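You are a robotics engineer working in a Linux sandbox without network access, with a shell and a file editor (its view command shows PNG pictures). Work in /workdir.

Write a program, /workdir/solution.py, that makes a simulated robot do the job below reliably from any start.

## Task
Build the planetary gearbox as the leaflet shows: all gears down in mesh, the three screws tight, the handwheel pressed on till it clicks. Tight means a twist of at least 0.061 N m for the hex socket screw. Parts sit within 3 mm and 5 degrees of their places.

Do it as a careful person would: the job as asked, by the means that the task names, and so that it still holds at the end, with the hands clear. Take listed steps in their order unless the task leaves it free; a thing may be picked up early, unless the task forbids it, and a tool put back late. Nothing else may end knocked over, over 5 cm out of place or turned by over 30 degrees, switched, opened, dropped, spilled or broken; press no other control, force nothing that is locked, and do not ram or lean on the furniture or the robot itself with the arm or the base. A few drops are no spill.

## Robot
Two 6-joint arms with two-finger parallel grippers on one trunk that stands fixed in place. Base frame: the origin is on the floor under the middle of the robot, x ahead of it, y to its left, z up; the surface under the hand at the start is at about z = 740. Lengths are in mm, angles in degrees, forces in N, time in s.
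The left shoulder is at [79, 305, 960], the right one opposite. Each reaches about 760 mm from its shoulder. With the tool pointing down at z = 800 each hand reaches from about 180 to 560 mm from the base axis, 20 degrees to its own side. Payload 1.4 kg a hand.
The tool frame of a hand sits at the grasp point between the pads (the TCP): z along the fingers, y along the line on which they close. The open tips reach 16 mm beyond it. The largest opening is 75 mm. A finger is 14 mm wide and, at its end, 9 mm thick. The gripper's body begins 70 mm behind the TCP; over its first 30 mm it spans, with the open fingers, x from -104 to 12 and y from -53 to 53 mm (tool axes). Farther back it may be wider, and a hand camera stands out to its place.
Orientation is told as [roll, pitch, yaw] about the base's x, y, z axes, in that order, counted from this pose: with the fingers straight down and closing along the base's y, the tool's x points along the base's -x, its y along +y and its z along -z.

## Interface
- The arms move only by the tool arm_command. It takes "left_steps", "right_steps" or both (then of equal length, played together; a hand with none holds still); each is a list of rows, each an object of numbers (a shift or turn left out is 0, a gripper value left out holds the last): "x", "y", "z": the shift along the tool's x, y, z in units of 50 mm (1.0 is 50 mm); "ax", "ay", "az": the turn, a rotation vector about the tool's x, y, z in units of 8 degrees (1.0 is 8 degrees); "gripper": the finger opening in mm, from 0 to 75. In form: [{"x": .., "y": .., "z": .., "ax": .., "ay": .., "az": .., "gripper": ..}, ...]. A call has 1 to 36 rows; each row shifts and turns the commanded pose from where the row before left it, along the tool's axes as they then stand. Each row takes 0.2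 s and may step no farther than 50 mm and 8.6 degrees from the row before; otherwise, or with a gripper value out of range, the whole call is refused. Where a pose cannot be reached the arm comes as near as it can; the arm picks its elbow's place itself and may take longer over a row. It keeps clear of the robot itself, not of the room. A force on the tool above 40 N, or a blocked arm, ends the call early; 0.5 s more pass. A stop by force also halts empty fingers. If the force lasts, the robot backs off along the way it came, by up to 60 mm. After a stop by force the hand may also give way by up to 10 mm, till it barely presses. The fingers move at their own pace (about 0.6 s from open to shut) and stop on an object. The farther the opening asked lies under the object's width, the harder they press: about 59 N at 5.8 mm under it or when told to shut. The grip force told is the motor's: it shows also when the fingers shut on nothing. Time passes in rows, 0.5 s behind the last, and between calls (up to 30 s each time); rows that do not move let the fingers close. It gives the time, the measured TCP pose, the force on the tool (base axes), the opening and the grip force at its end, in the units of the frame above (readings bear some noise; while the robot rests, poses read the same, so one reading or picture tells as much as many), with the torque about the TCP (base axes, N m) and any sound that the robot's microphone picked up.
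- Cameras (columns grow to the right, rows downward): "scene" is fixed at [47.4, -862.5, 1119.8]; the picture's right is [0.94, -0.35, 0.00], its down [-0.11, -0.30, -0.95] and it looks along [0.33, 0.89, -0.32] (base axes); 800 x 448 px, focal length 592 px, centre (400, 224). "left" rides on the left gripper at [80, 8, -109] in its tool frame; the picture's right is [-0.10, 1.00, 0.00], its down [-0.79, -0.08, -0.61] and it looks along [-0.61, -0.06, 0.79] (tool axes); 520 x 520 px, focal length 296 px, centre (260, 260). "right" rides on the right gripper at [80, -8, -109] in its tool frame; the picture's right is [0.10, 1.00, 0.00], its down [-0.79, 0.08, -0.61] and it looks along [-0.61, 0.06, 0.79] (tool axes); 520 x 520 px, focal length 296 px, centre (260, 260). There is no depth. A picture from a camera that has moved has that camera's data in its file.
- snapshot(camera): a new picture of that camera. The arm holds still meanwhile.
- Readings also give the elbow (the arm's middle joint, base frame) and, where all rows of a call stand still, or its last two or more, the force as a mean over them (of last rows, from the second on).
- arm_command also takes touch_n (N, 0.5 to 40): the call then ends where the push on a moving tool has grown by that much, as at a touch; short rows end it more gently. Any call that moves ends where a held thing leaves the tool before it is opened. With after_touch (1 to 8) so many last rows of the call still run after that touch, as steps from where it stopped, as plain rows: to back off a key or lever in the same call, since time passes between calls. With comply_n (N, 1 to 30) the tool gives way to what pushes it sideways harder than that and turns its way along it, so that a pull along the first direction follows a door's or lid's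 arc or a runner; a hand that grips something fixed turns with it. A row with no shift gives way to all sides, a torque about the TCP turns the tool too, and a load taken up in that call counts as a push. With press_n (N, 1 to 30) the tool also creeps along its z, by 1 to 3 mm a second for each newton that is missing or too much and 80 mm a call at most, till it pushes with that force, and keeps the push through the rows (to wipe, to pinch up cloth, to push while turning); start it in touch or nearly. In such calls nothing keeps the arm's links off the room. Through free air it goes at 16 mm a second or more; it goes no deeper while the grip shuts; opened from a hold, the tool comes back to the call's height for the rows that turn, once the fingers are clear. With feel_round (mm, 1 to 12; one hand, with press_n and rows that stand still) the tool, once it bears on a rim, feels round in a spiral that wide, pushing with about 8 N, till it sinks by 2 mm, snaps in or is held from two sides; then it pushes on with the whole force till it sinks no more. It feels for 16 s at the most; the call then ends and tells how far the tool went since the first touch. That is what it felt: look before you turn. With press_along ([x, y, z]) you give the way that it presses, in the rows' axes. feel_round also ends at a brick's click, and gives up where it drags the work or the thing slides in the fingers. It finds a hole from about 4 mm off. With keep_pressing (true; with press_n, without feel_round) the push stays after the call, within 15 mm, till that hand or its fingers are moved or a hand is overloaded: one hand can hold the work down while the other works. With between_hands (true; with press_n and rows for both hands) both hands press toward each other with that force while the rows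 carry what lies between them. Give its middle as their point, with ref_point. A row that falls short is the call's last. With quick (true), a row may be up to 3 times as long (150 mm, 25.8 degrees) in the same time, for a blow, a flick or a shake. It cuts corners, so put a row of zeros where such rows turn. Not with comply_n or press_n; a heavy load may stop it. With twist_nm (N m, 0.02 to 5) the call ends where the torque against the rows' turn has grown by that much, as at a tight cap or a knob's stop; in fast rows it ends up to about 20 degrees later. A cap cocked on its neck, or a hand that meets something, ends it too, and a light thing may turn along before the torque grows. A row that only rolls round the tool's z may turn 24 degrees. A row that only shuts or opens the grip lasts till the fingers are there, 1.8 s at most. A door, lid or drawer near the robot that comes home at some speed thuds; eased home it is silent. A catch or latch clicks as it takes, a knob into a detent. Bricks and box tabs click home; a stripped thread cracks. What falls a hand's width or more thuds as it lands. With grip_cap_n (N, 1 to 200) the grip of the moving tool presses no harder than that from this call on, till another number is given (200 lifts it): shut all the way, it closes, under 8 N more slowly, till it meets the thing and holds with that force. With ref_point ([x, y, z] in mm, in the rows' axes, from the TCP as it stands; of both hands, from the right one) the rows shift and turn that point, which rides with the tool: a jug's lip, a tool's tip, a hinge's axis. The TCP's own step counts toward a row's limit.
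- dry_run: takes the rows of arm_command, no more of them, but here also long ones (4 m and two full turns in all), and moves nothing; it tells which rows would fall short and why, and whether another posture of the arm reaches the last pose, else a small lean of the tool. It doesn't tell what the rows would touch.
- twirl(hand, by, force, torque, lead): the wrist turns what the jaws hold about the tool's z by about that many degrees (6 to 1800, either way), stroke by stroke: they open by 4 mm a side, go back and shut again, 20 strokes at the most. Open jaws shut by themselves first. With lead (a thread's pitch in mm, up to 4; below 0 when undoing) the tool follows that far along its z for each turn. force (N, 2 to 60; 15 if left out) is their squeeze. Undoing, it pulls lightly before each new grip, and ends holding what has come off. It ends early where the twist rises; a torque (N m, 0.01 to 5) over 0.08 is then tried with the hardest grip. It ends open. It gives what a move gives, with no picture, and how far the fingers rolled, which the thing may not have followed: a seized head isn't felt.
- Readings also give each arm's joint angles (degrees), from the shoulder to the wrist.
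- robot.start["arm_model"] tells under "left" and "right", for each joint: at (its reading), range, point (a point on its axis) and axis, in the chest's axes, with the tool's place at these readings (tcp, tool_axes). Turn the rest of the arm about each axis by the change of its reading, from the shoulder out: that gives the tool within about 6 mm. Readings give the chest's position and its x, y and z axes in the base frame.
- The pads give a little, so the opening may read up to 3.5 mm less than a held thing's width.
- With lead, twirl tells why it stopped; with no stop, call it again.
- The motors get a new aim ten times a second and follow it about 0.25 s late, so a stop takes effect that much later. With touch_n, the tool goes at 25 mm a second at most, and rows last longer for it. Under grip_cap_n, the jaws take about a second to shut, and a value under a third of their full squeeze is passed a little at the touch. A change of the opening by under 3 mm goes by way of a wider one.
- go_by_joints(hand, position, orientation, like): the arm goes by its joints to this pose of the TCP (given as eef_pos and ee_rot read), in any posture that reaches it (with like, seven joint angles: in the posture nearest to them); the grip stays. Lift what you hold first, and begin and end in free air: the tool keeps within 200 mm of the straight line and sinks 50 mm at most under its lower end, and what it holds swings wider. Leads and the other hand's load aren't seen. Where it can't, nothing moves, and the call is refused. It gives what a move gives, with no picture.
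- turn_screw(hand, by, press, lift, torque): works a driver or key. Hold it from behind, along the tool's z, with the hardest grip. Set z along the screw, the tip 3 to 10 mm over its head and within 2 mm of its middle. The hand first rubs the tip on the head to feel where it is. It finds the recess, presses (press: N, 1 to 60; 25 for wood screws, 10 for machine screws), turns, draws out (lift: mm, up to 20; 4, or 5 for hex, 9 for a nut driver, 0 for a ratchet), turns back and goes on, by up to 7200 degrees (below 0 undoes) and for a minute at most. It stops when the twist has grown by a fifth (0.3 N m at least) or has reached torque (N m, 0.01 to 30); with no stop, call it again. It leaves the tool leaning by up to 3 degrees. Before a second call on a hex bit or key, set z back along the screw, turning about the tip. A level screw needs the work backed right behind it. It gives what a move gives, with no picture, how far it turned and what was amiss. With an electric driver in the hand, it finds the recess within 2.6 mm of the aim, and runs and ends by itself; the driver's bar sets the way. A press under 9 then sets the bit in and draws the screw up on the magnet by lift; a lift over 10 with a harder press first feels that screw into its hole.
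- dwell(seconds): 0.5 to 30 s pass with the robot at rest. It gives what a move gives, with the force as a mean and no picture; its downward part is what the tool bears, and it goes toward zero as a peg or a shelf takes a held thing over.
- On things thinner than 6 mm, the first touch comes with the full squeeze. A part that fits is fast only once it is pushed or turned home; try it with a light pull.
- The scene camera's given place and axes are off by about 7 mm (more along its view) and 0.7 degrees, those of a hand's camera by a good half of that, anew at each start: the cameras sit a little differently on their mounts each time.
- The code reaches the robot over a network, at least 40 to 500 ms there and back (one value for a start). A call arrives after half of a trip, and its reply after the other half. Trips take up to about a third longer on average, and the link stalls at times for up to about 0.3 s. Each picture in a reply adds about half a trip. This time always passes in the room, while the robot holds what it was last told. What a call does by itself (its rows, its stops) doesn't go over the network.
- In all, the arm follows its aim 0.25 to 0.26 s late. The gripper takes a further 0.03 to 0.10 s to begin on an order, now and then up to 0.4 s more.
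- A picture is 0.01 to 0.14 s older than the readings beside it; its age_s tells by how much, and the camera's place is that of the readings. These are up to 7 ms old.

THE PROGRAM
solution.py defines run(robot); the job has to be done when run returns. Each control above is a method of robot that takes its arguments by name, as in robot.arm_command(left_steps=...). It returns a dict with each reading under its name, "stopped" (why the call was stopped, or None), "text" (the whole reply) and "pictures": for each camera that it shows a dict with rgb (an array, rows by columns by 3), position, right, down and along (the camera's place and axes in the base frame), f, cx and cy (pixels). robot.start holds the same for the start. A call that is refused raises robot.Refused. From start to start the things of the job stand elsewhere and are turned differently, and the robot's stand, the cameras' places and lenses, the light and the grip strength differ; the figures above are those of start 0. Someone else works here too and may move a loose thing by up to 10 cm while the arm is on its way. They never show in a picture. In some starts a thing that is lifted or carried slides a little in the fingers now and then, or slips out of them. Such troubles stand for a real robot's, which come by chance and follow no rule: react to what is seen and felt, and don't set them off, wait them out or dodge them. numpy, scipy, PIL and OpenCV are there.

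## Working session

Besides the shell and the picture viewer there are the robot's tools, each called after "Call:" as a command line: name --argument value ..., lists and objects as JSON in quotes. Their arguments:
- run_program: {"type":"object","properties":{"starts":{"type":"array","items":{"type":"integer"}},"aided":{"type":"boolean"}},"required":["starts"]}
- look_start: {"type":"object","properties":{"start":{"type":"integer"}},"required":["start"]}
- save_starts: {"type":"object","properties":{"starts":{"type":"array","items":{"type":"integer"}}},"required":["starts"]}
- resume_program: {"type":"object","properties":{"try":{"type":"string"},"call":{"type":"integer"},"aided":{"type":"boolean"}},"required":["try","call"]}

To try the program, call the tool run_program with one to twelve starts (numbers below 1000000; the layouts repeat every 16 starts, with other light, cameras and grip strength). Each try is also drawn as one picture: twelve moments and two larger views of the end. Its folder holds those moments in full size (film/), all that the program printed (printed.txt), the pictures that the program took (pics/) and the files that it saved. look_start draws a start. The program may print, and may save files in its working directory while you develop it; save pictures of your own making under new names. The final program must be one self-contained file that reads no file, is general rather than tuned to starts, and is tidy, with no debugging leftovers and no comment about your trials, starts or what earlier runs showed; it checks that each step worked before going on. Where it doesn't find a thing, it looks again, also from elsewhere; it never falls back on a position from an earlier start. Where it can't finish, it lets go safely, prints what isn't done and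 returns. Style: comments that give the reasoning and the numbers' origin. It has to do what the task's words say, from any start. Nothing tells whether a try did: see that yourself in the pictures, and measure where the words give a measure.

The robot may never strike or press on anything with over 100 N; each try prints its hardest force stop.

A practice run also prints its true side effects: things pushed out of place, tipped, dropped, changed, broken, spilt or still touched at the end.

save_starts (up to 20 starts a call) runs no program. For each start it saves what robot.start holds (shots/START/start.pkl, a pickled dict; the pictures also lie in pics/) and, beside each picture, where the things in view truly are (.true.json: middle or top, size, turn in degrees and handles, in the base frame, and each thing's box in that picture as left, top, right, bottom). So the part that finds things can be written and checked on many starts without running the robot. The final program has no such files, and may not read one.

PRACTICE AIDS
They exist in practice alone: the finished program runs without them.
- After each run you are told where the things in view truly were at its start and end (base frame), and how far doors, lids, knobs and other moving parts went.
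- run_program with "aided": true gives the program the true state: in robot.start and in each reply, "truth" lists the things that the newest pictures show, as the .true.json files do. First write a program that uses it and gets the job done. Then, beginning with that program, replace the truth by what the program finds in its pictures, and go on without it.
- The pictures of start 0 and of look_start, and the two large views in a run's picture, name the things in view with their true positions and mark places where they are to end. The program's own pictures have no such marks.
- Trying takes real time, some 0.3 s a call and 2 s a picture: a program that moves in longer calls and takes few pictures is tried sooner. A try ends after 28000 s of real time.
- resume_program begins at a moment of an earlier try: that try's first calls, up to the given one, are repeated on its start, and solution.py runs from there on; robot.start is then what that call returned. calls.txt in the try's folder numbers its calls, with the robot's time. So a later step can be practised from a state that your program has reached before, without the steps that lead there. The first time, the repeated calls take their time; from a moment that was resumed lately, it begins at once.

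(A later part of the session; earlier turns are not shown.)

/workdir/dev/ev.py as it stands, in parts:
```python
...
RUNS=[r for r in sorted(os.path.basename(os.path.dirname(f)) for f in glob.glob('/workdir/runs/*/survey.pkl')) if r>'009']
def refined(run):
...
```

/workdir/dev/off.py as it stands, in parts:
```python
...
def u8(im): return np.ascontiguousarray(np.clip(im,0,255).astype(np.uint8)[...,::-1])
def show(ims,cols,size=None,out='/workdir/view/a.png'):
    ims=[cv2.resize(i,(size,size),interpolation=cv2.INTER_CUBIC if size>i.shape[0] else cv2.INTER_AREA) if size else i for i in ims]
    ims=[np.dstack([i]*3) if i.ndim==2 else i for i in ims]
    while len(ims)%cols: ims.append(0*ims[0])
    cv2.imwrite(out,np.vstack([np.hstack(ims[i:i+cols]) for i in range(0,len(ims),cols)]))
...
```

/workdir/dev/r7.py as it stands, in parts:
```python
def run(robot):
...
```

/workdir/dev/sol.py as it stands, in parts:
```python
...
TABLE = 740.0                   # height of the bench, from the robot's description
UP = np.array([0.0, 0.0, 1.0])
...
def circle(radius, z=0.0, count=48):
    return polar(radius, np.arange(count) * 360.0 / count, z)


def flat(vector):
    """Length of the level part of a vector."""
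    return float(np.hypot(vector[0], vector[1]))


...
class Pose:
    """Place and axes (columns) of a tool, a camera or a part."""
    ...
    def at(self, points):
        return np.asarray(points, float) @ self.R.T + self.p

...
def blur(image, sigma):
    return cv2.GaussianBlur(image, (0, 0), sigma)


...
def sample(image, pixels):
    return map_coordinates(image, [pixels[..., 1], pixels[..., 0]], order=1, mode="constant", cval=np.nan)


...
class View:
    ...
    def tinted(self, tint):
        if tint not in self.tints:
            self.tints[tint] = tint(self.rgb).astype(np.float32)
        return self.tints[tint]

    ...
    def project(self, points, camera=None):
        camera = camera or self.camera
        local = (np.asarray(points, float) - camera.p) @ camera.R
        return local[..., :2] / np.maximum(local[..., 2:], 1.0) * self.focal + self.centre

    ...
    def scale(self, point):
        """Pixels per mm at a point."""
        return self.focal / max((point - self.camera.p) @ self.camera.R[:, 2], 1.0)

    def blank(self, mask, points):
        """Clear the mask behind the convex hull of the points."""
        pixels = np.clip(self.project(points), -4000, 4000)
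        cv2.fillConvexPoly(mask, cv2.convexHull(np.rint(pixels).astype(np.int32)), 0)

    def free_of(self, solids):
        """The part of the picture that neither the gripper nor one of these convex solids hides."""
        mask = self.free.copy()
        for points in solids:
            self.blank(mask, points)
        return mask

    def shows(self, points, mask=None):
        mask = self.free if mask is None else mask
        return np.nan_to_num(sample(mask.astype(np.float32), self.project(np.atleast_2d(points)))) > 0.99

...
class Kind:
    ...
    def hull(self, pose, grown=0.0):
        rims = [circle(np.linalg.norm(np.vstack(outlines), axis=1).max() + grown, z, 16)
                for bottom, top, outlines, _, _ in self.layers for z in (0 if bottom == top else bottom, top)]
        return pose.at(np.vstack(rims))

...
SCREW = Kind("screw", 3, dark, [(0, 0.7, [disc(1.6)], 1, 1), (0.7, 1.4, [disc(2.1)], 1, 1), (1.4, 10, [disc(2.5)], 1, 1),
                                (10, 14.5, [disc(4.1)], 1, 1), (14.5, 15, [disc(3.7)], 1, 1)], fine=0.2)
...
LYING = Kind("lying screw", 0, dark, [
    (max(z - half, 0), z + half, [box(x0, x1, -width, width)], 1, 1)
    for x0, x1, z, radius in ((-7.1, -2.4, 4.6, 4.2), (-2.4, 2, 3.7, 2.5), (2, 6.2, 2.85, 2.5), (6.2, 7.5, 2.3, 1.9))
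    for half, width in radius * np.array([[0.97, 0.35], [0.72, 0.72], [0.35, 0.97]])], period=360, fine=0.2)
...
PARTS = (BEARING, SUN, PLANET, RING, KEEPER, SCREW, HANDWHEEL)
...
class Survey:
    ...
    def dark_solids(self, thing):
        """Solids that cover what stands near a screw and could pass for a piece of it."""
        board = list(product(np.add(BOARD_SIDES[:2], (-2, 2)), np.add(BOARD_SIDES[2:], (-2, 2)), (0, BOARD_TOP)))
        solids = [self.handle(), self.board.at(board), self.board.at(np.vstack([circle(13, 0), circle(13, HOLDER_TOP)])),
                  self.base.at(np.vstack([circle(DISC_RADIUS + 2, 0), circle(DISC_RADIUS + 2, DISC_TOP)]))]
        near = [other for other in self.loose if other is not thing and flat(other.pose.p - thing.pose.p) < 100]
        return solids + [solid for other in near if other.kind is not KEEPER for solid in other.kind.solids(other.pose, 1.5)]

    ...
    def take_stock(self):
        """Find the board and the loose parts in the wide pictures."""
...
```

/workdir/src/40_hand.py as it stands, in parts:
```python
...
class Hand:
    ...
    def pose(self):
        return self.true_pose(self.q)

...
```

```bash
cd /workdir; sed -n 271,520p src/65_work.py; cat dev/build.sh dev/dbg.py dev/r7.py dev/t20.py dev/t41.py dev/ev.py dev/off.py
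```

```text
        seen = thing.kind.fit(view, pose, reach, hidden)
        local = self.base.inverse() @ seen
        local.score, local.share = seen.score, seen.share
        snap(view, "after", thing.kind, seen) if reach > 3 else 0
        note(" built" if reach > 3 else "   gear", thing.kind.name, rz(self.base.yaw - view.tool.yaw - 180) @ (local.p - thing.pose.p), wrap(local.yaw - thing.pose.yaw, thing.kind.period or 1), seen.score, seen.share)
        return local

    def see_gears(self, view):
        """Note how the teeth stand. The gears turn together, so each one that shows tells it for all."""
        total = 0.02 * polar(1, self.mesh * 18)         # a tooth's pitch counts as a full turn here
        for gear in [] if self.placed(RING) else self.placed(SUN) + self.placed(PLANET):
            seen = self.sighted(view, gear, 1.5)
            # A planet turns 12/18 as far as the sun, the other way; a tooth of the sun meets its gap.
            mesh = seen.yaw if gear.kind is PLANET else 10 - seen.yaw * 12 / 18
            total = total + polar(seen.share ** 3 * (seen.score > 0.75), mesh * 18)
            note("     mesh", wrap(mesh, 20))
        self.mesh = heading(total) / 18

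    def approach(self, hand):
        """Carry the held part over its seat, which is told in the base's frame."""
        kind = hand.thing.kind
        for _ in range(3):
            seat = self.best_seat(hand, self.room(hand.thing), kind, hand.hold)[1]
            if seat is None:
                raise Trouble(f"the hand does not reach the seat of the {kind.name}")
            seat, before = self.base.inverse() @ seat, self.base
            self.travel(hand, (self.base @ Pose([*seat.p[:2], HEIGHTS[kind][2] + 36], seat.R)) @ hand.hold)
            view = hand.look()
            self.see_held(view)
            if not self.see_base(view, 6):
                hand.go(within_reach(hand, hand.pose.moved(UP * 70)), rest=2)
                if not self.find_base([view, hand.look()]):
                    raise Trouble("the base is not where it was")
            elif flat(self.base.p - before.p) < 12:
                self.see_gears(view)
                return seat
        raise Trouble("the base does not stay in its place")

    def insert(self, hand):
        """Lower the held part onto a seat, and tell that seat."""
        kind, seat, aside = hand.thing.kind, self.approach(hand), np.zeros(3)
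        rest, entry, first = HEIGHTS[kind]
        down, clashes = rest + np.clip((entry - rest) / 2, 2.5, 5), 0

        def tool(height):
            meshed = nearest_alike(kind, self.seats(kind)[0], seat.yaw) @ Pose([0, 0, 0], rz(TOOTH_SEARCH[clashes] * kind.period))
            return self.base @ Pose([*seat.p[:2], height], meshed.R) @ hand.hold

        def part():
            return self.base.inverse() @ hand.part

        def check(held):
            view = hand.look()
            if held:
                self.see_held(view)
            snap(view, "tried", kind, hand.part) if not held else 0
            self.see_base(view, 3)
            self.see_gears(view)
        # A trial run stops just short of the work: it shows how the joints trail there.
        hand.descend(tool(first + (9 if kind is SCREW else 4)))
        check(True)
        note(" @ trial", where(self, hand, seat), hand.trail)
        hand.heard = ""
        for along, across in SEARCH:
            dither = rz(hand.pose.yaw + 180) @ [along, across, 0]
            hand.descend(tool(entry).moved(aside + dither), beyond=5, height=30 + first - entry)
            note(" @ in", where(self, hand, seat), hand.force, "aside", rz(-hand.pose.yaw - 180) @ aside, along, across)
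            for _ in range(2):
                height = part().p[2]
                hand.press(max(height - rest, 0) if height < entry - 3 else 1, PUSH)
                note(" @ on", where(self, hand, seat), hand.force)
                if not rest + 1.5 < part().p[2] < min(entry - 3, height - 1):
                    break
            if entry == first and 0.5 < part().p[2] - first < 8:
                # Nothing stands that high: the part hangs lower than was thought, along the camera's line of sight.
                sight = hand.part.p - (hand.pose @ hand.mount).p
                hand.hold = hand.first_hold = hand.part.moved(sight * (first - 0.5 - part().p[2]) / sight[2]).inverse() @ hand.pose
                note(" @ lower", where(self, hand, seat))
            if part().p[2] > rest + 2 and (kind in (PLANET, RING) or part().p[2] < entry - 2):
                # Teeth that stand on teeth, and a part that sticks in its fit, come free when it is rocked.
                swing = 120 / max(kind.radius, 20)
                hand.swivel(hand.part.p, swing * np.array([0.5, 1, 0.5, 0, -0.5, -1, -0.5, 0]), PUSH)
                hand.press(max(part().p[2] - rest, 0) if part().p[2] < entry - 2 else 1, PUSH)
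                note(" @ rocked", where(self, hand, seat), hand.force)
            if kind is HANDWHEEL and part().p[2] < entry - 3 and not hand.heard:
                hand.press(2, 2.5 * PUSH)
            if hand.heard if kind is HANDWHEEL else part().p[2] < down:
                return Pose(seat.p, rz(part().yaw) if kind is not KEEPER else seat.R)
            check(kind is not SCREW)        # the dark hole would pass for the screw's tip
            note(" @ down", where(self, hand, seat), hand.force)
            clashes += kind in (PLANET, RING) and part().p[2] > 21
            miss = self.base.R @ (part().p - seat.p) * [1, 1, 0] - dither
            aside = aside - 0.5 * miss * min(1.0, 2.0 / max(flat(miss), 0.1))
        raise Trouble(f"the {kind.name} did not go down")

    def insert_lying(self, hand):
        """A screw that was taken lying goes in with the hand leaning the other way."""
        screw = hand.thing
        screw.kind, hand.hold, hand.first_hold = SCREW, STOOD_UP.inverse() @ hand.hold, None
        try:
            return self.insert(hand)
        except Trouble:
            screw.kind, hand.hold, hand.first_hold = LYING, STOOD_UP @ hand.hold, None
            raise

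    def add(self, kind):
        things = [thing for thing in self.loose if thing.kind is kind or (thing.kind, kind) == (LYING, SCREW)]
        if not things:
            raise Trouble(f"a {kind.name} was not found")
        thing = min(things, key=lambda thing: (self.failures_at(thing), flat(thing.pose.p - self.base.p)))
        hand = self.fetch(thing)
        thing.pose = self.insert_lying(hand) if thing.kind is LYING else self.insert(hand)
        self.loose.remove(thing)
        self.built.append(thing)
        self.let_go(hand)
        view = hand.look()
        self.see_base(view)
        self.see_gears(view)
        self.sighted(view, thing, 6)

    # ------------------------------------------------------------ the screws

    def strokes(self, screw):
        """The hand, lean and yaws (clockwise) of the longest stroke round a screw."""
        room, place = self.room(screw), self.base.at([*screw.pose.p[:2], KEEPER_TOP - 8])
        options = []
        for hand, lean in product(self.hands, (0, 7, 14)):
            yaws = hand.outward(place) + np.arange(105, -106, -7.0)
            tools = [Pose(place) @ holding(SCREW, yaw, lean) for yaw in yaws]
            free = [min(hand.spare(tool), hand.spare(tool.moved(UP * 35))) > 5
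                    and room.clearance(tool, (8, SCREW_OPENING), self.base.p[2] + KEEPER_TOP + 1) > 2 for tool in tools]
            for good, run in groupby(zip(yaws, free), lambda pair: pair[1]):
                run = [yaw for yaw, _ in run]
                if good and len(run) > 6:
                    options.append((len(run) - lean - flat(place - shoulder(hand.side)) / 100, hand, lean, run))
        if not options:
            raise Trouble("no hand can turn a screw")
        return max(options, key=lambda option: option[0])[1:]

    def come_to_head(self, hand, screw, hold, z, beyond=0.0):
        """Bring the fingertips to height z over a screw; tells how far off they are, by a new picture."""
        def goal():
            return Pose([*self.base.at(screw.pose.p + UP * 10)[:2], z - GRIPS[SCREW].tips]) @ hold
        hand.descend(goal(), beyond, height=26)
        view = hand.look()
        snap(view, "head", SCREW, self.base @ Pose([*screw.pose.p[:2], KEEPER_TOP - 10]))
        if not self.see_base(view, 5) and not self.find_base([view]):
            raise Trouble("the base is not where it was")
        note("  regrip" if not beyond else "  felt", rz(-hand.pose.yaw - 180) @ (hand.pose.p - goal().p), z + hand.pose.p[2] - goal().p[2] - self.base.p[2] - KEEPER_TOP, self.base.yaw, hand.force, "t", hand.reply["time_s"])
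        return hand.pose.p - goal().p

    def feel_head(self, hand, screw, hold, z):
        """The height of a screw's top, felt with shut fingers near height z; pictures tell it less well."""
        hand.rise(z + TIP + 12 - hand.pose.p[2])
        hand.set_grip(0)
        for _ in range(4):
            off = self.come_to_head(hand, screw, hold, z, beyond=6)
            z += off[2] if flat(off) < 2.5 else 0
            if flat(off) < 2.5 and off[2] > -2.5:
                hand.rise(12)
                hand.set_grip(SCREW_OPENING)
                return z
        raise Trouble("a screw's head was not felt")

    def take_head(self, hand, screw, hold, z, lowest):
        """Shut the fingers on a screw's head, with their tips at about height z."""
        for _ in range(8):
            off = self.come_to_head(hand, screw, hold, z)
            if flat(off) < 1.8 and lowest - z < off[2] < 0.7:
                hand.set_grip(SCREW_SQUEEZE)
                if hand.opening > 5:
                    return
                hand.set_grip(SCREW_OPENING)
        raise Trouble("the fingers did not get hold of a screw's head")

    def tighten(self, screw):
        """Drive a screw in with the fingers, stroke by stroke, until its head is down and it resists three times.

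        The robot's own twirl lets these soft arms wander off the head, so each stroke starts from a
        fresh, checked grip. The pads slip at about twice the twist asked for, which spares the thread.
        """
        hand, lean, yaws = self.strokes(screw)
        hold, resisted = holding(SCREW, yaws[0], lean), 0
        note("== tighten", hand.name, lean, len(yaws) * 7, "t", hand.reply["time_s"])
        self.travel(hand, Pose(self.base.at([*screw.pose.p[:2], KEEPER_TOP + 25])) @ hold, 0)
        gap = max(HEAD_GAP - screw.turned * PITCH / 360, 0)
        top = self.feel_head(hand, screw, hold, self.base.p[2] + KEEPER_TOP + HEAD_HEIGHT + gap)
        home = top - gap
        for _ in range(60):
            # The tips must stay off the keeper, or the screw would pull them onto it and seem tight.
            self.take_head(hand, screw, hold, top - HEAD_GRIP - min(top - home, 1) / 2, home - HEAD_GRIP - 1)
            free = (top - home) * 360 / PITCH - 60          # degrees that it should still turn easily
            fast = free > 60 and not resisted
            angles = np.arange(0, min(yaws[0] - yaws[-1], free if fast else 105) + 1, 7 if fast else 3)[1:]
            centre, before = self.base.at(screw.pose.p), hand.pose.yaw
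            hand.swivel(centre, [0], PUSH)
            stopped = hand.swivel(centre, -angles, PUSH, twist_nm=TIGHT * (2 if fast else 1))["stopped"]
            angle = (before - hand.pose.yaw + 20) % 360 - 20
            note("   stroke", screw.turned, angle, angles[-1], "STOP" if stopped else "", hand.twist, hand.opening, hand.reply[hand.name + "_finger_force"])
            screw.turned += angle
            top = max(top - angle * PITCH / 360, home)
            resisted = resisted + 1 if stopped and hand.opening > 5 else 0
            hand.ease()
            hand.set_grip(SCREW_OPENING)
            if resisted > 2:
                top, resisted = self.feel_head(hand, screw, hold, top), 0
                note("  head", top - home)
                if top < home + 1 and screw.turned > HEAD_GAP * 360 / PITCH:
                    screw.tight = True
                    hand.rise(30)
                    return
                top = max(top, home)
        raise Trouble("a screw did not get tight")

    # ------------------------------------------------------------ the whole

    def make_safe(self):
        """Set down what is held, and take both hands away."""
        for hand in self.hands:
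            if hand.thing is not None and hand.holds():
                hand.rise(45)
                self.put_down(hand)
            elif hand.pose.p[2] < 830:
                hand.set_grip(hand.opening + 8)
                hand.rise(45)
            hand.thing = hand.hold = None
        for hand in self.hands:
            self.park(hand)

    def persist(self, step, *arguments):
        """Do a step; when it fails, start it over from a new look at the bench."""
        for failures in range(4):
            try:
                return step(*arguments)
            except Trouble as trouble:
                print(f"Looking again, as {trouble}.")
                note("!! trouble", trouble)
                self.make_safe()
                self.look_again(failures)
        step(*arguments)

    def build(self):
        self.survey()
        for kind in PARTS:
            while len(self.placed(kind)) < kind.count:
                self.persist(self.add, kind)
            for screw in self.placed(SCREW):
                if not screw.tight:
                    self.persist(self.tighten, screw)
        self.make_safe()
#!/bin/bash
# build.sh [extra files...]  -> solution.py ; dev/sol.py is the importable library
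cd /workdir; cat src/*.py > dev/sol.py; cat src/*.py "$@" > solution.py; python3 -m pyflakes solution.py 2>/dev/null; python3 -c "import ast;ast.parse(open('solution.py').read())"
cat dev/dbg.py | sed 's/open("log.txt", "a")/__import__("sys").stdout/' >> dev/sol.py

# ---- development only
import pickle, time
np.set_printoptions(suppress=True, linewidth=200, precision=2)
_log = open("log.txt", "a")
def note(*a):
    def f(x):
        return f"{x:.2f}" if isinstance(x, (float, np.floating)) else " ".join(map(f, x)) if isinstance(x, (tuple, list)) else "[" + " ".join(f"{v:.1f}" for v in x.ravel()) + "]" if isinstance(x, np.ndarray) else str(x)
    print(*map(f, a), file=_log, flush=True)
def keep(name, obj):
    pickle.dump(obj, open(name + ".pkl", "wb"))
def freeze(job):
    """Picklable state of a job."""
    return dict(base=(job.base.p, job.base.R), hands=[dict(name=h.name, offsets=h.offsets, mount=(h.mount.p, h.mount.R),
        fingers=h.fingers and h.fingers[1], sightings=[(q, s.p, s.R) for q, s in h.sightings]) for h in job.hands])
def frozen_view(v):
    return dict(hand=v.hand.name, jpg=cv2.imencode('.jpg',np.clip(np.rint(v.rgb),0,255).astype(np.uint8)[...,::-1],[cv2.IMWRITE_JPEG_QUALITY,97,cv2.IMWRITE_JPEG_SAMPLING_FACTOR,cv2.IMWRITE_JPEG_SAMPLING_FACTOR_444])[1], q=v.q, opening=v.opening, focal=v.focal, centre=v.centre)

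_snaps = []
def snap(view, tag, kind=None, pose=None):
    d = frozen_view(view); d.update(offsets=view.hand.offsets, mount=(view.hand.mount.p, view.hand.mount.R), tag=tag,
        kind=kind and kind.name, pose=pose and (pose.p, pose.R))
    _snaps.append(0)
    note("   #", len(_snaps) - 1, tag)
    with open("snaps.pkl" if __name__ != "sol" else "/dev/null", "ab") as f:
        pickle.dump(d, f)
def thaw_job(robot, path):
    S = pickle.load(open(path, "rb"))
    job = Job(robot)
    for h, d in zip(job.hands, S["state"]["hands"]):
        h.offsets, h.mount = d["offsets"], Pose(*d["mount"])
    job.base, job.board = Pose(*S["state"]["base"]), Pose(*S["board"])
    job.bench = Bench.__new__(Bench); job.bench.__dict__.update(S["bench"])
    K = {k.name: k for k in PARTS}
    job.loose = [Thing(K[n], Pose(p, R)) for n, p, R in S["loose"]]
    job.built = [Thing(K[n], Pose(p, R)) for n, p, R in S.get("built", [])]
    return job
def freeze_job(job, name):
    keep(name, dict(state=freeze(job), loose=[(t.kind.name, t.pose.p, t.pose.R) for t in job.loose], built=[(t.kind.name, t.pose.p, t.pose.R) for t in job.built],
        board=(job.board.p, job.board.R), bench=job.bench.__dict__))

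def torques(h):
    q = h.q; P = forward(q, h.side); Q = forward(q + 0.01 * np.eye(6), h.side)
    J = np.column_stack([(Q.p - P.p) / 1000 / np.radians(0.01), [turn_vector(R @ P.R.T) / 0.01 for R in Q.R]])
    return J @ np.concatenate([h.force, h.reply[h.name + "_moment"]])
class Counted:
    def __init__(s, robot, n): s.r, s.n = robot, n
    def __getattr__(s, k):
        f = getattr(s.r, k)
        if k in ("start", "Refused"): return f
        def g(**a):
            s.n += 1
            return f(**a)
        return g

def where(job, hand, seat):
    p = job.base.inverse() @ hand.part
    return np.array([*(rz(job.base.yaw - hand.pose.yaw - 180) @ (p.p - seat.p))[:2], p.p[2], wrap(p.yaw - seat.yaw), *p.R[:2, 2] * 57.3])
def run(robot):
    import traceback
    cv2.setNumThreads(1)
    job = Job(robot)
    try:
        job.build()
    except Exception:
        note(traceback.format_exc()); print("failed", len(job.built))
from ev import *
import io,contextlib
from multiprocessing import Pool
def f(run):
    cv2.setNumThreads(1);out=[run]
    sol.note=lambda *a:out.append(' '.join(f'{x:.1f}' if isinstance(x,float) else str(x.round()[:2]) if isinstance(x,np.ndarray) else str(x) for x in a[1:9])) if a[0]=='==' and (a[3]=='relay' and abs(a[5])>21 or a[6]>2.5 or a[7]>2.5 or 'lying' in a[1]) else 0
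    job=refined(run);job.take_stock();job.area=cv2.convexHull(np.float32([t.pose.p[:2] for t in job.loose]+[job.base.p[:2]]))
    def pick(hand,thing,lean,way):
        hand.thing=thing;hand.hold=holding(thing.kind,way,lean);return True
    def put(hand,taker=None): spot=job.free_spot(hand.thing,hand,taker);hand.thing.pose=spot;hand.thing=None
    job.pick=pick;job.put_down=put
    for kind in PARTS:
      for _ in range(kind.count):
        t=time.time();things=[t for t in job.loose if t.kind is kind or (t.kind,kind)==(LYING,SCREW)]
        if not things: out.append('NONE '+kind.name);continue
        th=min(things,key=lambda t:flat(t.pose.p-job.base.p))
        try: hand=job.fetch(th);seat=job.base.inverse()@job.best_seat(hand,job.room(th),th.kind,hand.hold)[1];hand.thing=None
        except Trouble as e: out.append('TROUBLE '+str(e));seat=job.seats(kind)[0]
        job.loose.remove(th);job.built.append(th);th.pose=seat;th.kind=kind
        if time.time()-t>4: out.append(f'cpu {time.time()-t:.0f}')
      if kind is SCREW:
        for s in job.placed(SCREW):
            try:
                h,lean,y=job.strokes(s)
                if len(y)<22: out.append(f'strokes {h.name} {lean} {len(y)*7}')
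            except Trouble as e: out.append('TROUBLE '+str(e))
    return '\n    '.join(out)
if __name__=='__main__':
    for o in Pool(2).imap(f,sys.argv[1:] or RUNS): print(o,flush=True)
from ev import *
from multiprocessing import Pool
def f(run):
    cv2.setNumThreads(1);sol.note=lambda *a:0
    j=refined(run);t=time.time();j.take_stock();s=f'{run[9:]} {time.time()-t:.0f}s '
    L=[t for t in j.loose if t.kind in(SCREW,LYING)]
    O=[t for t in j.loose if t not in L]
    s+=''.join(str(sum(t.kind is k for t in O)) for k in PARTS if k is not SCREW)
    def d(t): return f"{t.kind.name[0]} {t.pose.p[0]:.0f},{t.pose.p[1]:.0f} {t.pose.weight:.2f} ({t.pose.score:.2f}/{t.pose.other:.2f} {t.pose.pale:.2f})"+(f" yaw {t.pose.yaw:.0f}" if t.kind is LYING else '')
    s+=' | '+' | '.join(map(d,L[1:]))
    R=[t for t in j.judged if min(flat(t.pose.p-u.pose.p) for u in L)>12]
    if R: s+=' || '+d(max(R,key=lambda t:t.pose.weight))
    return s
if __name__=='__main__':
    for o in Pool(2).imap(f,sys.argv[1:] or RUNS): print(o,flush=True)
from off import *
import os,sol
NAMES={'ball bearing':BEARING,'planet gear':PLANET,'sun gear':SUN,'ring gear':RING,'three-armed keeper':KEEPER,'hex socket screw':SCREW,'handwheel':HANDWHEEL}
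def truth_all(s):
    T={}
    for d0 in glob.glob('/workdir/shots/*'):
        if int(os.path.basename(d0))%16!=s%16: continue
        for f in glob.glob(d0+'/pics/*.true.json'):
            d=json.load(open(f));d=d if isinstance(d,list) else d['things']
            for t in d: T[(t['name'],)+tuple(int(round(c/6)) for c in t['centre'][:2])]=t
    out=[]
    for t in T.values():
        if not any(o['name']==t['name'] and flat(np.array(o['centre'])-t['centre'])<5 for o in out): out.append(t)
    return out
RUNS=[r for r in sorted(os.path.basename(os.path.dirname(f)) for f in glob.glob('/workdir/runs/*/survey.pkl')) if r>'009']
def refined(run):
    j=mkjob(f'/workdir/runs/{run}/survey.pkl');c=f'/workdir/runs/{run}/refined.pkl'
    if os.path.exists(c):
        st=pickle.load(open(c,'rb'));j.base=Pose(*st['base'])
        for h,d in zip(j.hands,st['hands']): h.offsets,h.mount=d['offsets'],Pose(*d['mount'])
        for v in j.views: v.update()
    else:
        j.refine();pickle.dump(freeze(j),open(c,'wb'))
    j.bench=Bench(j.views)
    T=truth_all(int(run.split('start')[1]));A=[];B=[]
    for t in T:
        k=NAMES.get(t['name'])
        if t['name']=='gearbox base': A.append(t['centre'][:2]);B.append(j.base.p[:2])
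        if k in(RING,SUN,PLANET):
            c=min(j.seen(k,TABLE,15)[:k.count],key=lambda p:flat(p.p-t['centre']));A.append(t['centre'][:2]);B.append(c.p[:2])
    A,B=np.array(A),np.array(B);a,b=A-A.mean(0),B-B.mean(0);ang=np.degrees(np.arctan2((a[:,0]*b[:,1]-a[:,1]*b[:,0]).sum(),(a*b).sum()))
    R=rz(ang)[:2,:2];j.true=[]
    for t in T: j.true.append((NAMES.get(t['name'],t['name']),np.array([*(R@(t['centre'][:2]-A.mean(0))+B.mean(0)),t['centre'][2]]),t))
    return j
if __name__=='__main__':
    for s in range(16):
        T=truth_all(s);print(s,[sum(t['name']==n for t in T) for n in NAMES],sorted({t['name'] for t in T}-set(NAMES)-{'gearbox base','tee handle hex key'}))
from sol import *
import glob,sys
class FR:
    def __init__(s,r): s.start=r
R0=pickle.load(open('/workdir/shots/0/start.pkl','rb'))
def thaw(state):
    H={}
    for d in state['hands']:
        h=Hand(FR(R0),d['name']);h.offsets=d['offsets'];h.mount=Pose(*d['mount']);H[h.name]=h;h.sightings=[(q,Pose(p,R)) for q,p,R in d["sightings"]];h._f=d["fingers"]
    return H
def mkview(H,d):
    v=View.__new__(View);v.hand=H[d['hand']];v.rgb=(d['rgb'] if 'rgb' in d else cv2.imdecode(d['jpg'],1)[...,::-1]).astype(np.float32);v.q=d['q'];v.opening=d['opening'];v.focal=d['focal'];v.centre=d['centre'];v.size=np.array([520,520]);v.tints={};v.sighted={}
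    if 'offsets' in d: v.hand.offsets=d['offsets'];v.hand.mount=Pose(*d['mount'])
    v.update();return v
def load(path):
    S,H,V=_load(path)
    for h in H.values():
        own=[v for v in V if v.hand is h];h.fingers=own[0],h._f
        h.gains=wood_gains(own[:4])
        for v in own: v.balance(h.gains)
    return S,H,V
def _load(path):
    S=pickle.load(open(path,'rb'));H=thaw(S['state']);return S,H,[mkview(H,d) for d in S['views']]
def u8(im): return np.ascontiguousarray(np.clip(im,0,255).astype(np.uint8)[...,::-1])
def show(ims,cols,size=None,out='/workdir/view/a.png'):
    ims=[cv2.resize(i,(size,size),interpolation=cv2.INTER_CUBIC if size>i.shape[0] else cv2.INTER_AREA) if size else i for i in ims]
    ims=[np.dstack([i]*3) if i.ndim==2 else i for i in ims]
    while len(ims)%cols: ims.append(0*ims[0])
    cv2.imwrite(out,np.vstack([np.hstack(ims[i:i+cols]) for i in range(0,len(ims),cols)]))
def top(im): return np.ascontiguousarray(im.transpose(1,0,2)[::-1,::-1] if im.ndim==3 else im.T[::-1,::-1])
import json
def truth(s):
    T={}
    for f in glob.glob(f'/workdir/shots/{s%16}/pics/*.true.json'):
        d=json.load(open(f));d=d if isinstance(d,list) else d['things']
        for t in d: T[tuple(t['centre'])]=t
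    return list(T.values())
def mkjob(path):
    S,H,V=load(path);j=Job(FR(R0));j.hands=[H['right'],H['left']];j.views=V;j.base=Pose(*S['state']['base']);return j

def stocked(run):
    j=mkjob(f'/workdir/runs/{run}/survey.pkl');j.refine();j.bench=Bench(j.views);j.take_stock()
    j.area=cv2.convexHull(np.float32([t.pose.p[:2] for t in j.loose]+[j.base.p[:2]]));return j
```

```bash
cd /workdir; cat > dev/t41.py <<'E'
from ev import *
from multiprocessing import Pool
def f(run):
    cv2.setNumThreads(1);J=[]
    sol.note=lambda *a:J.append(a) if a[0]=='   judged' else 0
    j=refined(run);A=[];old=j.judged
    def jd(t):
        w=t.pose.weight;r=old(t);r.info=J[-1];r.w0=w;r.n=len(t.pose.group);A.append(r);return r
    j.judged=jd
    t=time.time();j.take_stock();s=f'{run[9:]} {time.time()-t:.0f}s '
    L=[t for t in j.loose if t.kind in(SCREW,LYING)]
    O=[t for t in j.loose if t not in L]
    s+=''.join(str(sum(t.kind is k for t in O)) for k in PARTS if k is not SCREW)
    def d(t): return f"{t.kind.name[0]} {t.pose.p[0]:.0f},{t.pose.p[1]:.0f} {t.pose.weight:.2f} ({t.info[4]:.2f}/{t.info[5]:.2f} p{t.info[6]:.2f} w{t.w0:.1f})"+(f" yaw {t.pose.yaw:.0f}" if t.kind is LYING else '')
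    s+=' | '+' | '.join(map(d,L[1:]))
    R=[t for t in A if min(flat(t.pose.p-u.pose.p) for u in L)>12]
    if R: s+=' || '+d(max(R,key=lambda t:t.pose.weight))
    return s
if __name__=='__main__':
    for o in Pool(2).imap(f,sys.argv[1:] or RUNS): print(o,flush=True)
E
cd dev; time python3 t41.py
```

```text
32 35s 313111 | s 462,118 0.91 (0.93/0.69 p1.00 w3.5) | s 301,-413 0.84 (0.94/0.69 p1.09 w2.4) || l 355,395 0.19 (0.82/0.80 p1.14 w1.1) yaw 0
33 32s 313111 | s 473,-440 0.88 (0.93/0.75 p1.01 w2.0) | s 533,-127 0.72 (0.89/0.70 p0.83 w6.0) || l 437,495 0.07 (0.71/0.60 p1.09 w0.7) yaw 6
37 37s 313111 | s 543,-141 0.89 (0.93/0.69 p1.00 w3.7) | s 468,-135 0.31 (0.92/0.84 p1.17 w4.4) || l 346,151 0.09 (0.74/0.47 p0.99 w0.3) yaw 90
44 30s 313111 | s 450,-186 0.82 (0.93/0.77 p0.91 w1.7) | s 439,-148 0.69 (0.89/0.74 p0.97 w4.9) || l 456,176 0.05 (0.69/0.63 p1.00 w0.5) yaw -144
38 30s 313111 | s 386,8 0.86 (0.94/0.73 p1.09 w5.2) | l 404,407 0.33 (0.85/0.74 p1.09 w0.8) yaw 0 || l 423,29 0.21 (0.78/0.69 p1.02 w1.0) yaw -90
40 33s 313111 | s 464,-217 0.93 (0.94/0.74 p0.98 w5.8) | s 448,-170 0.93 (0.94/0.70 p0.92 w6.4) || l 359,352 0.17 (0.85/0.74 p1.17 w1.7) yaw 0
42 41s 313111 | s 451,-89 0.88 (0.93/0.79 p1.03 w7.2) | s 388,-311 0.61 (0.91/0.81 p0.91 w1.1) || l 397,447 0.15 (0.82/0.71 p1.15 w0.9) yaw 0
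46 43s 313111 | s 554,-280 0.91 (0.93/0.82 p0.92 w4.6) | s 517,-308 0.56 (0.86/0.79 p0.90 w4.2) || s 319,-283 0.16 (0.78/0.73 p0.95 w0.2)
Still running in the background as job /tmp/bash_jobs.1000/cb2bd8007f45 (pid 1740).
```

```bash
sleep 200; cat /tmp/bash_jobs.1000/cb2bd8007f45/stdout | tail -n +9
```

```text
(no output)
```

```bash
cat /tmp/bash_jobs.1000/cb2bd8007f45/stdout | wc -l; ps aux --sort=-%cpu | head -8; free -m; cat /tmp/bash_jobs.1000/cb2bd8007f45/stderr
```

```text
8
USER       PID %CPU %MEM    VSZ   RSS TTY      STAT START   TIME COMMAND
root        48 17.5  0.0      0     0 ?        R    16:35   9:25 [kswapd0]
agent     1794  3.4  0.0   7112  2844 ?        R    17:29   0:00 ps aux --sort=-%cpu
agent     1795  3.3  0.0   7028   280 ?        R    17:29   0:00 head -8
root        47  1.2  0.0      0     0 ?        I<   16:35   0:39 [kworker/1:1H-kblockd]
               total        used        free      shared  buff/cache   available
Mem:            3987        3905          82          13          37          80
Swap:              0           0           0
```

```bash
pkill -f t41.py; sleep 3; cd /workdir; sed -i 's/Pool(2)/Pool(2,maxtasksperchild=1)/' dev/t41.py dev/t20.py; free -m
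cat > dev/t43.py <<'E'
from ev import *
sol.note=lambda *a:0
j=refined(sys.argv[1]);j.take_stock()
ims=[]
for a in sys.argv[2:]:
    p=np.array([*map(float,a.split(',')),TABLE])
    vs=[v for v in j.views if v.shows(SCREW.hull(Pose(p))).mean()>0.4]
    vs=sorted(vs,key=lambda v:-v.scale(p))[:6]
    for v in vs:
        c=v.project(p+UP*4);h=26*v.scale(p)
        M=np.array([[-2*h/220,0,c[0]+h],[0,-2*h/220,c[1]+h]])
        ims.append(cv2.warpAffine(u8(v.rgb),M,(220,220),flags=cv2.INTER_CUBIC|cv2.WARP_INVERSE_MAP))
    while len(ims)%6: ims.append(0*ims[0])
show(ims,6)
E
cd dev; time python3 t43.py 019_start38 423,29 404,407 386,8
```

```text
               total        used        free      shared  buff/cache   available
Mem:            3987         267        3816          13          54        3719
Swap:              0           0           0
real	0m49.397s
user	0m48.644s
sys	0m0.832s
```

View /workdir/view/a.png

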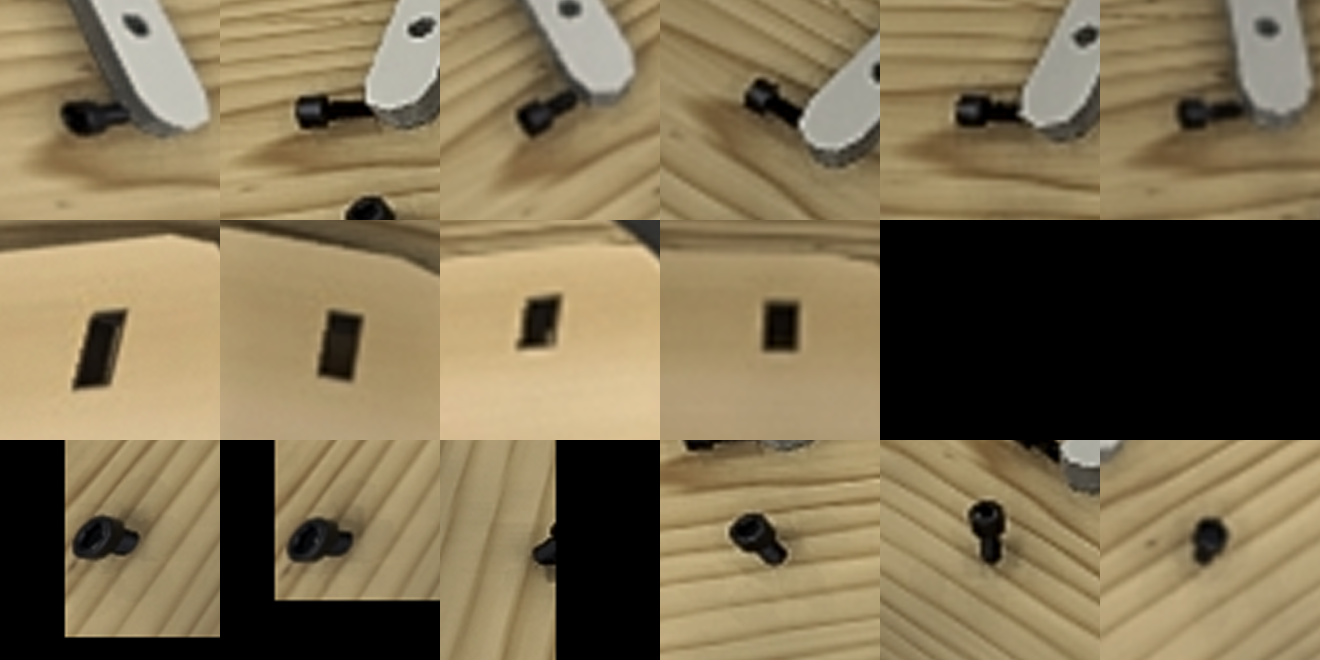

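```bash
cd /workdir; cat > dev/t44.py <<'E'
from ev import *
from multiprocessing import Pool
def f(run):
    cv2.setNumThreads(1);J=[]
    sol.note=lambda *a:J.append(a) if a[0]=='   judged' else 0
    j=refined(run);A=[];old=j.judged
    def jd(t):
        w=t.pose.weight;r=old(t);r.info=J[-1];r.w0=w;r.n=len(t.pose.group);r.hid=j.dark_solids(t);A.append(r);return r
    j.judged=jd
    j.take_stock();out=[]
    O=[t.pose.p for t in j.loose if t.kind not in(SCREW,LYING)]+[j.base.p,j.board.p]
    for t in A:
        if t.pose.weight<0.04: continue
        vs=[v for v in j.views if v.shows(SCREW.hull(t.pose),v.free_of(t.hid)).mean()>0.4]
        vs=sorted(vs,key=lambda v:-v.scale(t.pose.p))[:6];F=[]
        for v in vs:
            px=v.project(t.kind.hull(t.pose));m=np.ones((520,520),np.uint8);v.blank(m,t.kind.hull(t.pose,1));I=v.rgb[(m==0)&(v.free_of(t.hid)>0)]
            if len(I)<10: continue
            I=I[np.argsort(I[:,0])[:max(len(I)//4,4)]].mean(0)
            around=t.pose.at(np.vstack([circle(t.kind.radius+g,0) for g in(4,7,10,13)]));ok=v.shows(around,v.free_of([t.kind.hull(t.pose,2)]+t.hid))
            P=v.project(around[ok]);w=sample(v.tinted(wood),P)>0.5
            if w.sum()<9: continue
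            G=np.array([np.median(sample(v.rgb[...,c],P[w])) for c in range(3)])
            W=np.median(v.rgb[v.tinted(wood)*v.free>0],0)
            r=blur(v.rgb[...,0],0.7);tex=np.median(np.abs(sample(r/blur(r,2.0)-1,P[w])))
            F.append([I[0]/G[0],(I[0]-I[2])/(G[0]-G[2]),G[0]/W[0],G[1]/G[0]/(W[1]/W[0]),G[2]/G[0]/(W[2]/W[0]),tex*100,v.scale(t.pose.p)])
        F=np.median(F,0) if F else np.zeros(7)
        out.append(f"{run[9:]:>3} {'*' if t in j.loose else ' '}{t.kind.name[0]} {t.pose.p[0]:4.0f},{t.pose.p[1]:4.0f} W{t.pose.weight:.2f} sc{t.info[4]:.2f} w{t.w0:.1f} d{min(flat(t.pose.p-o) for o in O):4.0f} dk{F[0]:.2f} warm{F[1]:5.2f} pale{F[2]:.2f} g{F[3]:.3f} b{F[4]:.2f} tex{F[5]:.1f} s{F[6]:.1f}")
    return '\n'.join(out)
if __name__=='__main__':
    with open('/workdir/view/feat.txt','w') as g:
        for o in Pool(2,maxtasksperchild=1).imap(f,sys.argv[1:] or RUNS): print(o,file=g,flush=True)
E
cd dev; time timeout 570 python3 t44.py; grep -v '\*' ../view/feat.txt; echo; grep '\*' ../view/feat.txt | awk '{print}' | sort -k4 | awk '{split($0,a,"W"); if (a[2]+0<0.75) print}'
```

```text
 32  l  355, 395 W0.19 sc0.82 w1.1 d 110 dk0.20 warm 0.30 pale1.14 g1.006 b1.05 tex0.3 s0.9
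 32  l  414, 394 W0.09 sc0.74 w0.9 d 123 dk0.20 warm 0.32 pale1.14 g1.001 b1.02 tex0.3 s0.8
 32  l  305,-258 W0.06 sc0.71 w0.3 d  19 dk0.71 warm 0.77 pale0.98 g0.995 b0.99 tex3.5 s1.1
 33  l  437, 495 W0.07 sc0.71 w0.7 d 236 dk0.26 warm 0.41 pale1.12 g1.002 b1.04 tex0.4 s0.7
 33  l  391, 493 W0.06 sc0.79 w0.5 d 225 dk0.25 warm 0.38 pale1.18 g1.003 b1.06 tex0.2 s0.8
 37  l  414, 457 W0.05 sc0.84 w0.9 d 117 dk0.23 warm 0.30 pale1.21 g0.999 b1.02 tex0.3 s0.8
 37  l  350, 454 W0.05 sc0.72 w0.8 d 150 dk0.22 warm 0.26 pale1.16 g1.001 b1.04 tex0.4 s0.9
 37  l  346, 151 W0.09 sc0.74 w0.3 d  43 dk0.79 warm 0.82 pale0.95 g0.990 b1.00 tex1.6 s1.2
 44  s  441, 505 W0.05 sc0.74 w0.8 d 174 dk0.24 warm 0.41 pale1.21 g1.018 b1.08 tex3.1 s0.8
 44  l  456, 176 W0.05 sc0.69 w0.5 d  14 dk0.00 warm 0.00 pale0.00 g0.000 b0.00 tex0.0 s0.0
 38  l  342, 405 W0.09 sc0.72 w1.0 d 174 dk0.20 warm 0.30 pale1.11 g1.003 b1.04 tex0.4 s0.9
 38  l  423,  29 W0.21 sc0.78 w1.0 d  53 dk0.18 warm 0.20 pale1.00 g0.998 b0.98 tex3.9 s0.9
 40  l  359, 352 W0.17 sc0.85 w1.7 d 132 dk0.25 warm 0.34 pale1.17 g1.008 b1.02 tex0.3 s1.0
 40  l  298, 351 W0.14 sc0.77 w1.0 d 102 dk0.21 warm 0.31 pale1.12 g1.009 b1.04 tex0.3 s1.0
 40  l  352, 482 W0.15 sc0.87 w0.7 d 243 dk0.27 warm 0.40 pale1.17 g1.010 b1.06 tex0.4 s0.9
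 40  s  200,-350 W0.16 sc0.78 w0.4 d  21 dk0.58 warm 0.74 pale0.77 g0.988 b1.02 tex1.1 s1.2
 40  l  414, 602 W0.14 sc0.77 w0.3 d 377 dk0.28 warm-0.22 pale0.84 g1.007 b1.02 tex1.9 s0.8
 42  l  397, 447 W0.15 sc0.82 w0.9 d 172 dk0.16 warm 0.28 pale1.19 g1.006 b1.04 tex0.4 s0.8
 42  l  327,-293 W0.09 sc0.73 w0.3 d  17 dk0.69 warm 0.74 pale0.83 g0.980 b0.97 tex1.4 s0.9
 42  l  377, 176 W0.07 sc0.72 w0.2 d  41 dk0.75 warm 0.79 pale1.01 g0.985 b1.00 tex2.7 s1.1
 46  l  430, 393 W0.14 sc0.78 w0.9 d 180 dk0.27 warm 0.39 pale1.10 g0.996 b1.03 tex0.8 s0.8
 46  l  335, 262 W0.06 sc0.71 w0.2 d  22 dk0.62 warm 0.54 pale0.82 g0.980 b0.97 tex2.5 s1.0
 46  s  319,-283 W0.16 sc0.78 w0.2 d  19 dk0.62 warm 0.73 pale0.88 g0.995 b1.00 tex0.9 s1.0
 49  l  387, 363 W0.10 sc0.79 w1.4 d  95 dk0.16 warm 0.29 pale1.16 g1.000 b1.03 tex0.5 s0.8
 49  l  438, 494 W0.05 sc0.74 w0.9 d 235 dk0.17 warm 0.33 pale1.17 g1.005 b1.04 tex0.6 s0.7
 49  l  391, 493 W0.09 sc0.75 w0.5 d 225 dk0.17 warm 0.33 pale1.19 g1.008 b1.07 tex0.4 s0.8
 62  s  320,-282 W0.25 sc0.82 w0.4 d  19 dk0.49 warm 0.62 pale0.93 g0.999 b1.01 tex1.0 s1.0
 62  l  444, 526 W0.05 sc0.74 w0.3 d 305 dk0.33 warm 0.50 pale1.16 g1.010 b1.07 tex0.3 s0.8
 65  l  387, 364 W0.08 sc0.82 w1.2 d  96 dk0.22 warm 0.29 pale1.19 g1.005 b1.05 tex0.4 s0.9
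 65  s  489, 748 W0.09 sc0.73 w0.4 d 493 dk0.61 warm 0.71 pale0.80 g0.983 b0.97 tex3.7 s0.7
 68  l  390, 374 W0.05 sc0.75 w1.1 d 181 dk0.27 warm 0.36 pale1.20 g0.999 b1.03 tex0.3 s0.8
 68  s  509, 808 W0.07 sc0.72 w0.3 d 565 dk0.28 warm 0.42 pale0.98 g0.994 b0.98 tex3.5 s0.6
 80  l  354, 398 W0.11 sc0.77 w1.1 d 111 dk0.24 warm 0.36 pale1.17 g1.009 b1.04 tex0.3 s0.9
 80  l  413, 396 W0.09 sc0.76 w0.9 d 123 dk0.22 warm 0.43 pale1.15 g1.005 b1.03 tex0.2 s0.8
 81  l  439, 497 W0.09 sc0.81 w0.7 d 237 dk0.28 warm 0.43 pale1.19 g1.009 b1.06 tex0.5 s0.7
 81  s  349,-276 W0.13 sc0.76 w0.5 d  21 dk0.69 warm 0.79 pale0.99 g0.996 b1.00 tex1.2 s1.0
103  l  459, 506 W0.05 sc0.81 w0.5 d 176 dk0.16 warm 0.35 pale1.19 g0.999 b1.01 tex0.4 s0.7
105  l  488, 463 W0.07 sc0.74 w0.8 d 241 dk0.30 warm 0.45 pale1.13 g1.000 b1.06 tex0.4 s0.7
105  l  435, 697 W0.14 sc0.76 w0.5 d 479 dk0.26 warm-0.27 pale0.68 g0.961 b0.95 tex2.7 s0.8
105  l  379,-313 W0.04 sc0.69 w0.3 d  19 dk0.69 warm 0.78 pale1.10 g1.016 b1.03 tex0.9 s1.2
 98  l  474, 472 W0.06 sc0.75 w0.8 d 264 dk0.31 warm 0.46 pale1.17 g1.004 b1.06 tex0.5 s0.7
 98  l  397,-296 W0.06 sc0.70 w0.4 d  20 dk0.71 warm 0.80 pale1.00 g0.991 b0.99 tex3.5 s0.9
 99  s  329, -77 W0.19 sc0.79 w0.4 d  18 dk0.59 warm 0.65 pale1.01 g1.009 b1.02 tex1.8 s0.9
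 99  s  328,-682 W0.09 sc0.73 w0.3 d 511 dk0.48 warm 0.13 pale0.53 g0.866 b0.75 tex1.6 s0.8
 99  l  340, -59 W0.10 sc0.75 w0.1 d  19 dk0.61 warm 0.65 pale0.96 g1.003 b1.01 tex1.7 s1.3
 99  l  464,  61 W0.08 sc0.73 w0.1 d  16 dk0.79 warm 0.91 pale1.00 g1.002 b0.99 tex1.6 s1.4

 99 *s  283,  10 W0.73 sc0.90 w7.9 d  80 dk0.13 warm 0.05 pale1.06 g1.008 b1.02 tex1.5 s1.6
 68 *s  443, -47 W0.35 sc0.81 w2.7 d  33 dk0.13 warm 0.03 pale0.93 g0.997 b0.99 tex4.0 s1.1
 38 *l  404, 407 W0.33 sc0.85 w0.8 d 176 dk0.18 warm 0.28 pale1.17 g0.995 b1.01 tex0.3 s0.9
 37 *s  468,-135 W0.31 sc0.92 w4.4 d  56 dk0.12 warm 0.08 pale0.92 g0.996 b0.97 tex4.7 s1.2
 80 *s  303,-413 W0.51 sc0.92 w2.2 d 114 dk0.11 warm 0.18 pale1.16 g1.009 b1.02 tex4.1 s0.9
 68 *s  354,-339 W0.53 sc0.85 w2.8 d  48 dk0.15 warm 0.09 pale0.98 g0.993 b0.98 tex3.4 s1.0
 98 *s  656,-385 W0.53 sc0.92 w0.6 d 152 dk0.37 warm 0.53 pale1.03 g0.997 b1.01 tex1.4 s0.6
 46 *s  517,-308 W0.56 sc0.86 w4.2 d  56 dk0.16 warm 0.13 pale0.67 g0.984 b0.98 tex6.4 s1.0
 62 *s  518,-306 W0.57 sc0.86 w3.5 d  56 dk0.17 warm 0.15 pale0.65 g0.977 b0.94 tex5.8 s0.9
 42 *s  388,-311 W0.61 sc0.91 w1.1 d  64 dk0.19 warm 0.06 pale0.96 g1.007 b1.02 tex5.3 s1.0
 65 *s  534,-127 W0.66 sc0.88 w6.1 d 114 dk0.12 warm 0.07 pale0.84 g0.994 b0.98 tex4.7 s1.1
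 81 *s  535,-127 W0.67 sc0.88 w4.4 d 114 dk0.12 warm 0.15 pale0.85 g0.995 b1.00 tex5.2 s1.1
 49 *s  534,-127 W0.67 sc0.88 w6.1 d 114 dk0.11 warm 0.09 pale0.85 g0.997 b0.99 tex5.1 s1.1
 44 *s  439,-148 W0.69 sc0.89 w4.9 d  76 dk0.18 warm 0.12 pale0.96 g1.001 b0.99 tex3.4 s1.0
 33 *s  533,-127 W0.72 sc0.89 w6.0 d 113 dk0.15 warm 0.11 pale0.84 g0.998 b0.99 tex3.6 s1.2
 98 *s  408,-422 W0.74 sc0.94 w2.6 d  97 dk0.19 warm 0.22 pale1.12 g1.004 b1.03 tex2.6 s0.8
real	8m51.334s
user	16m35.202s
sys	0m15.391s
```

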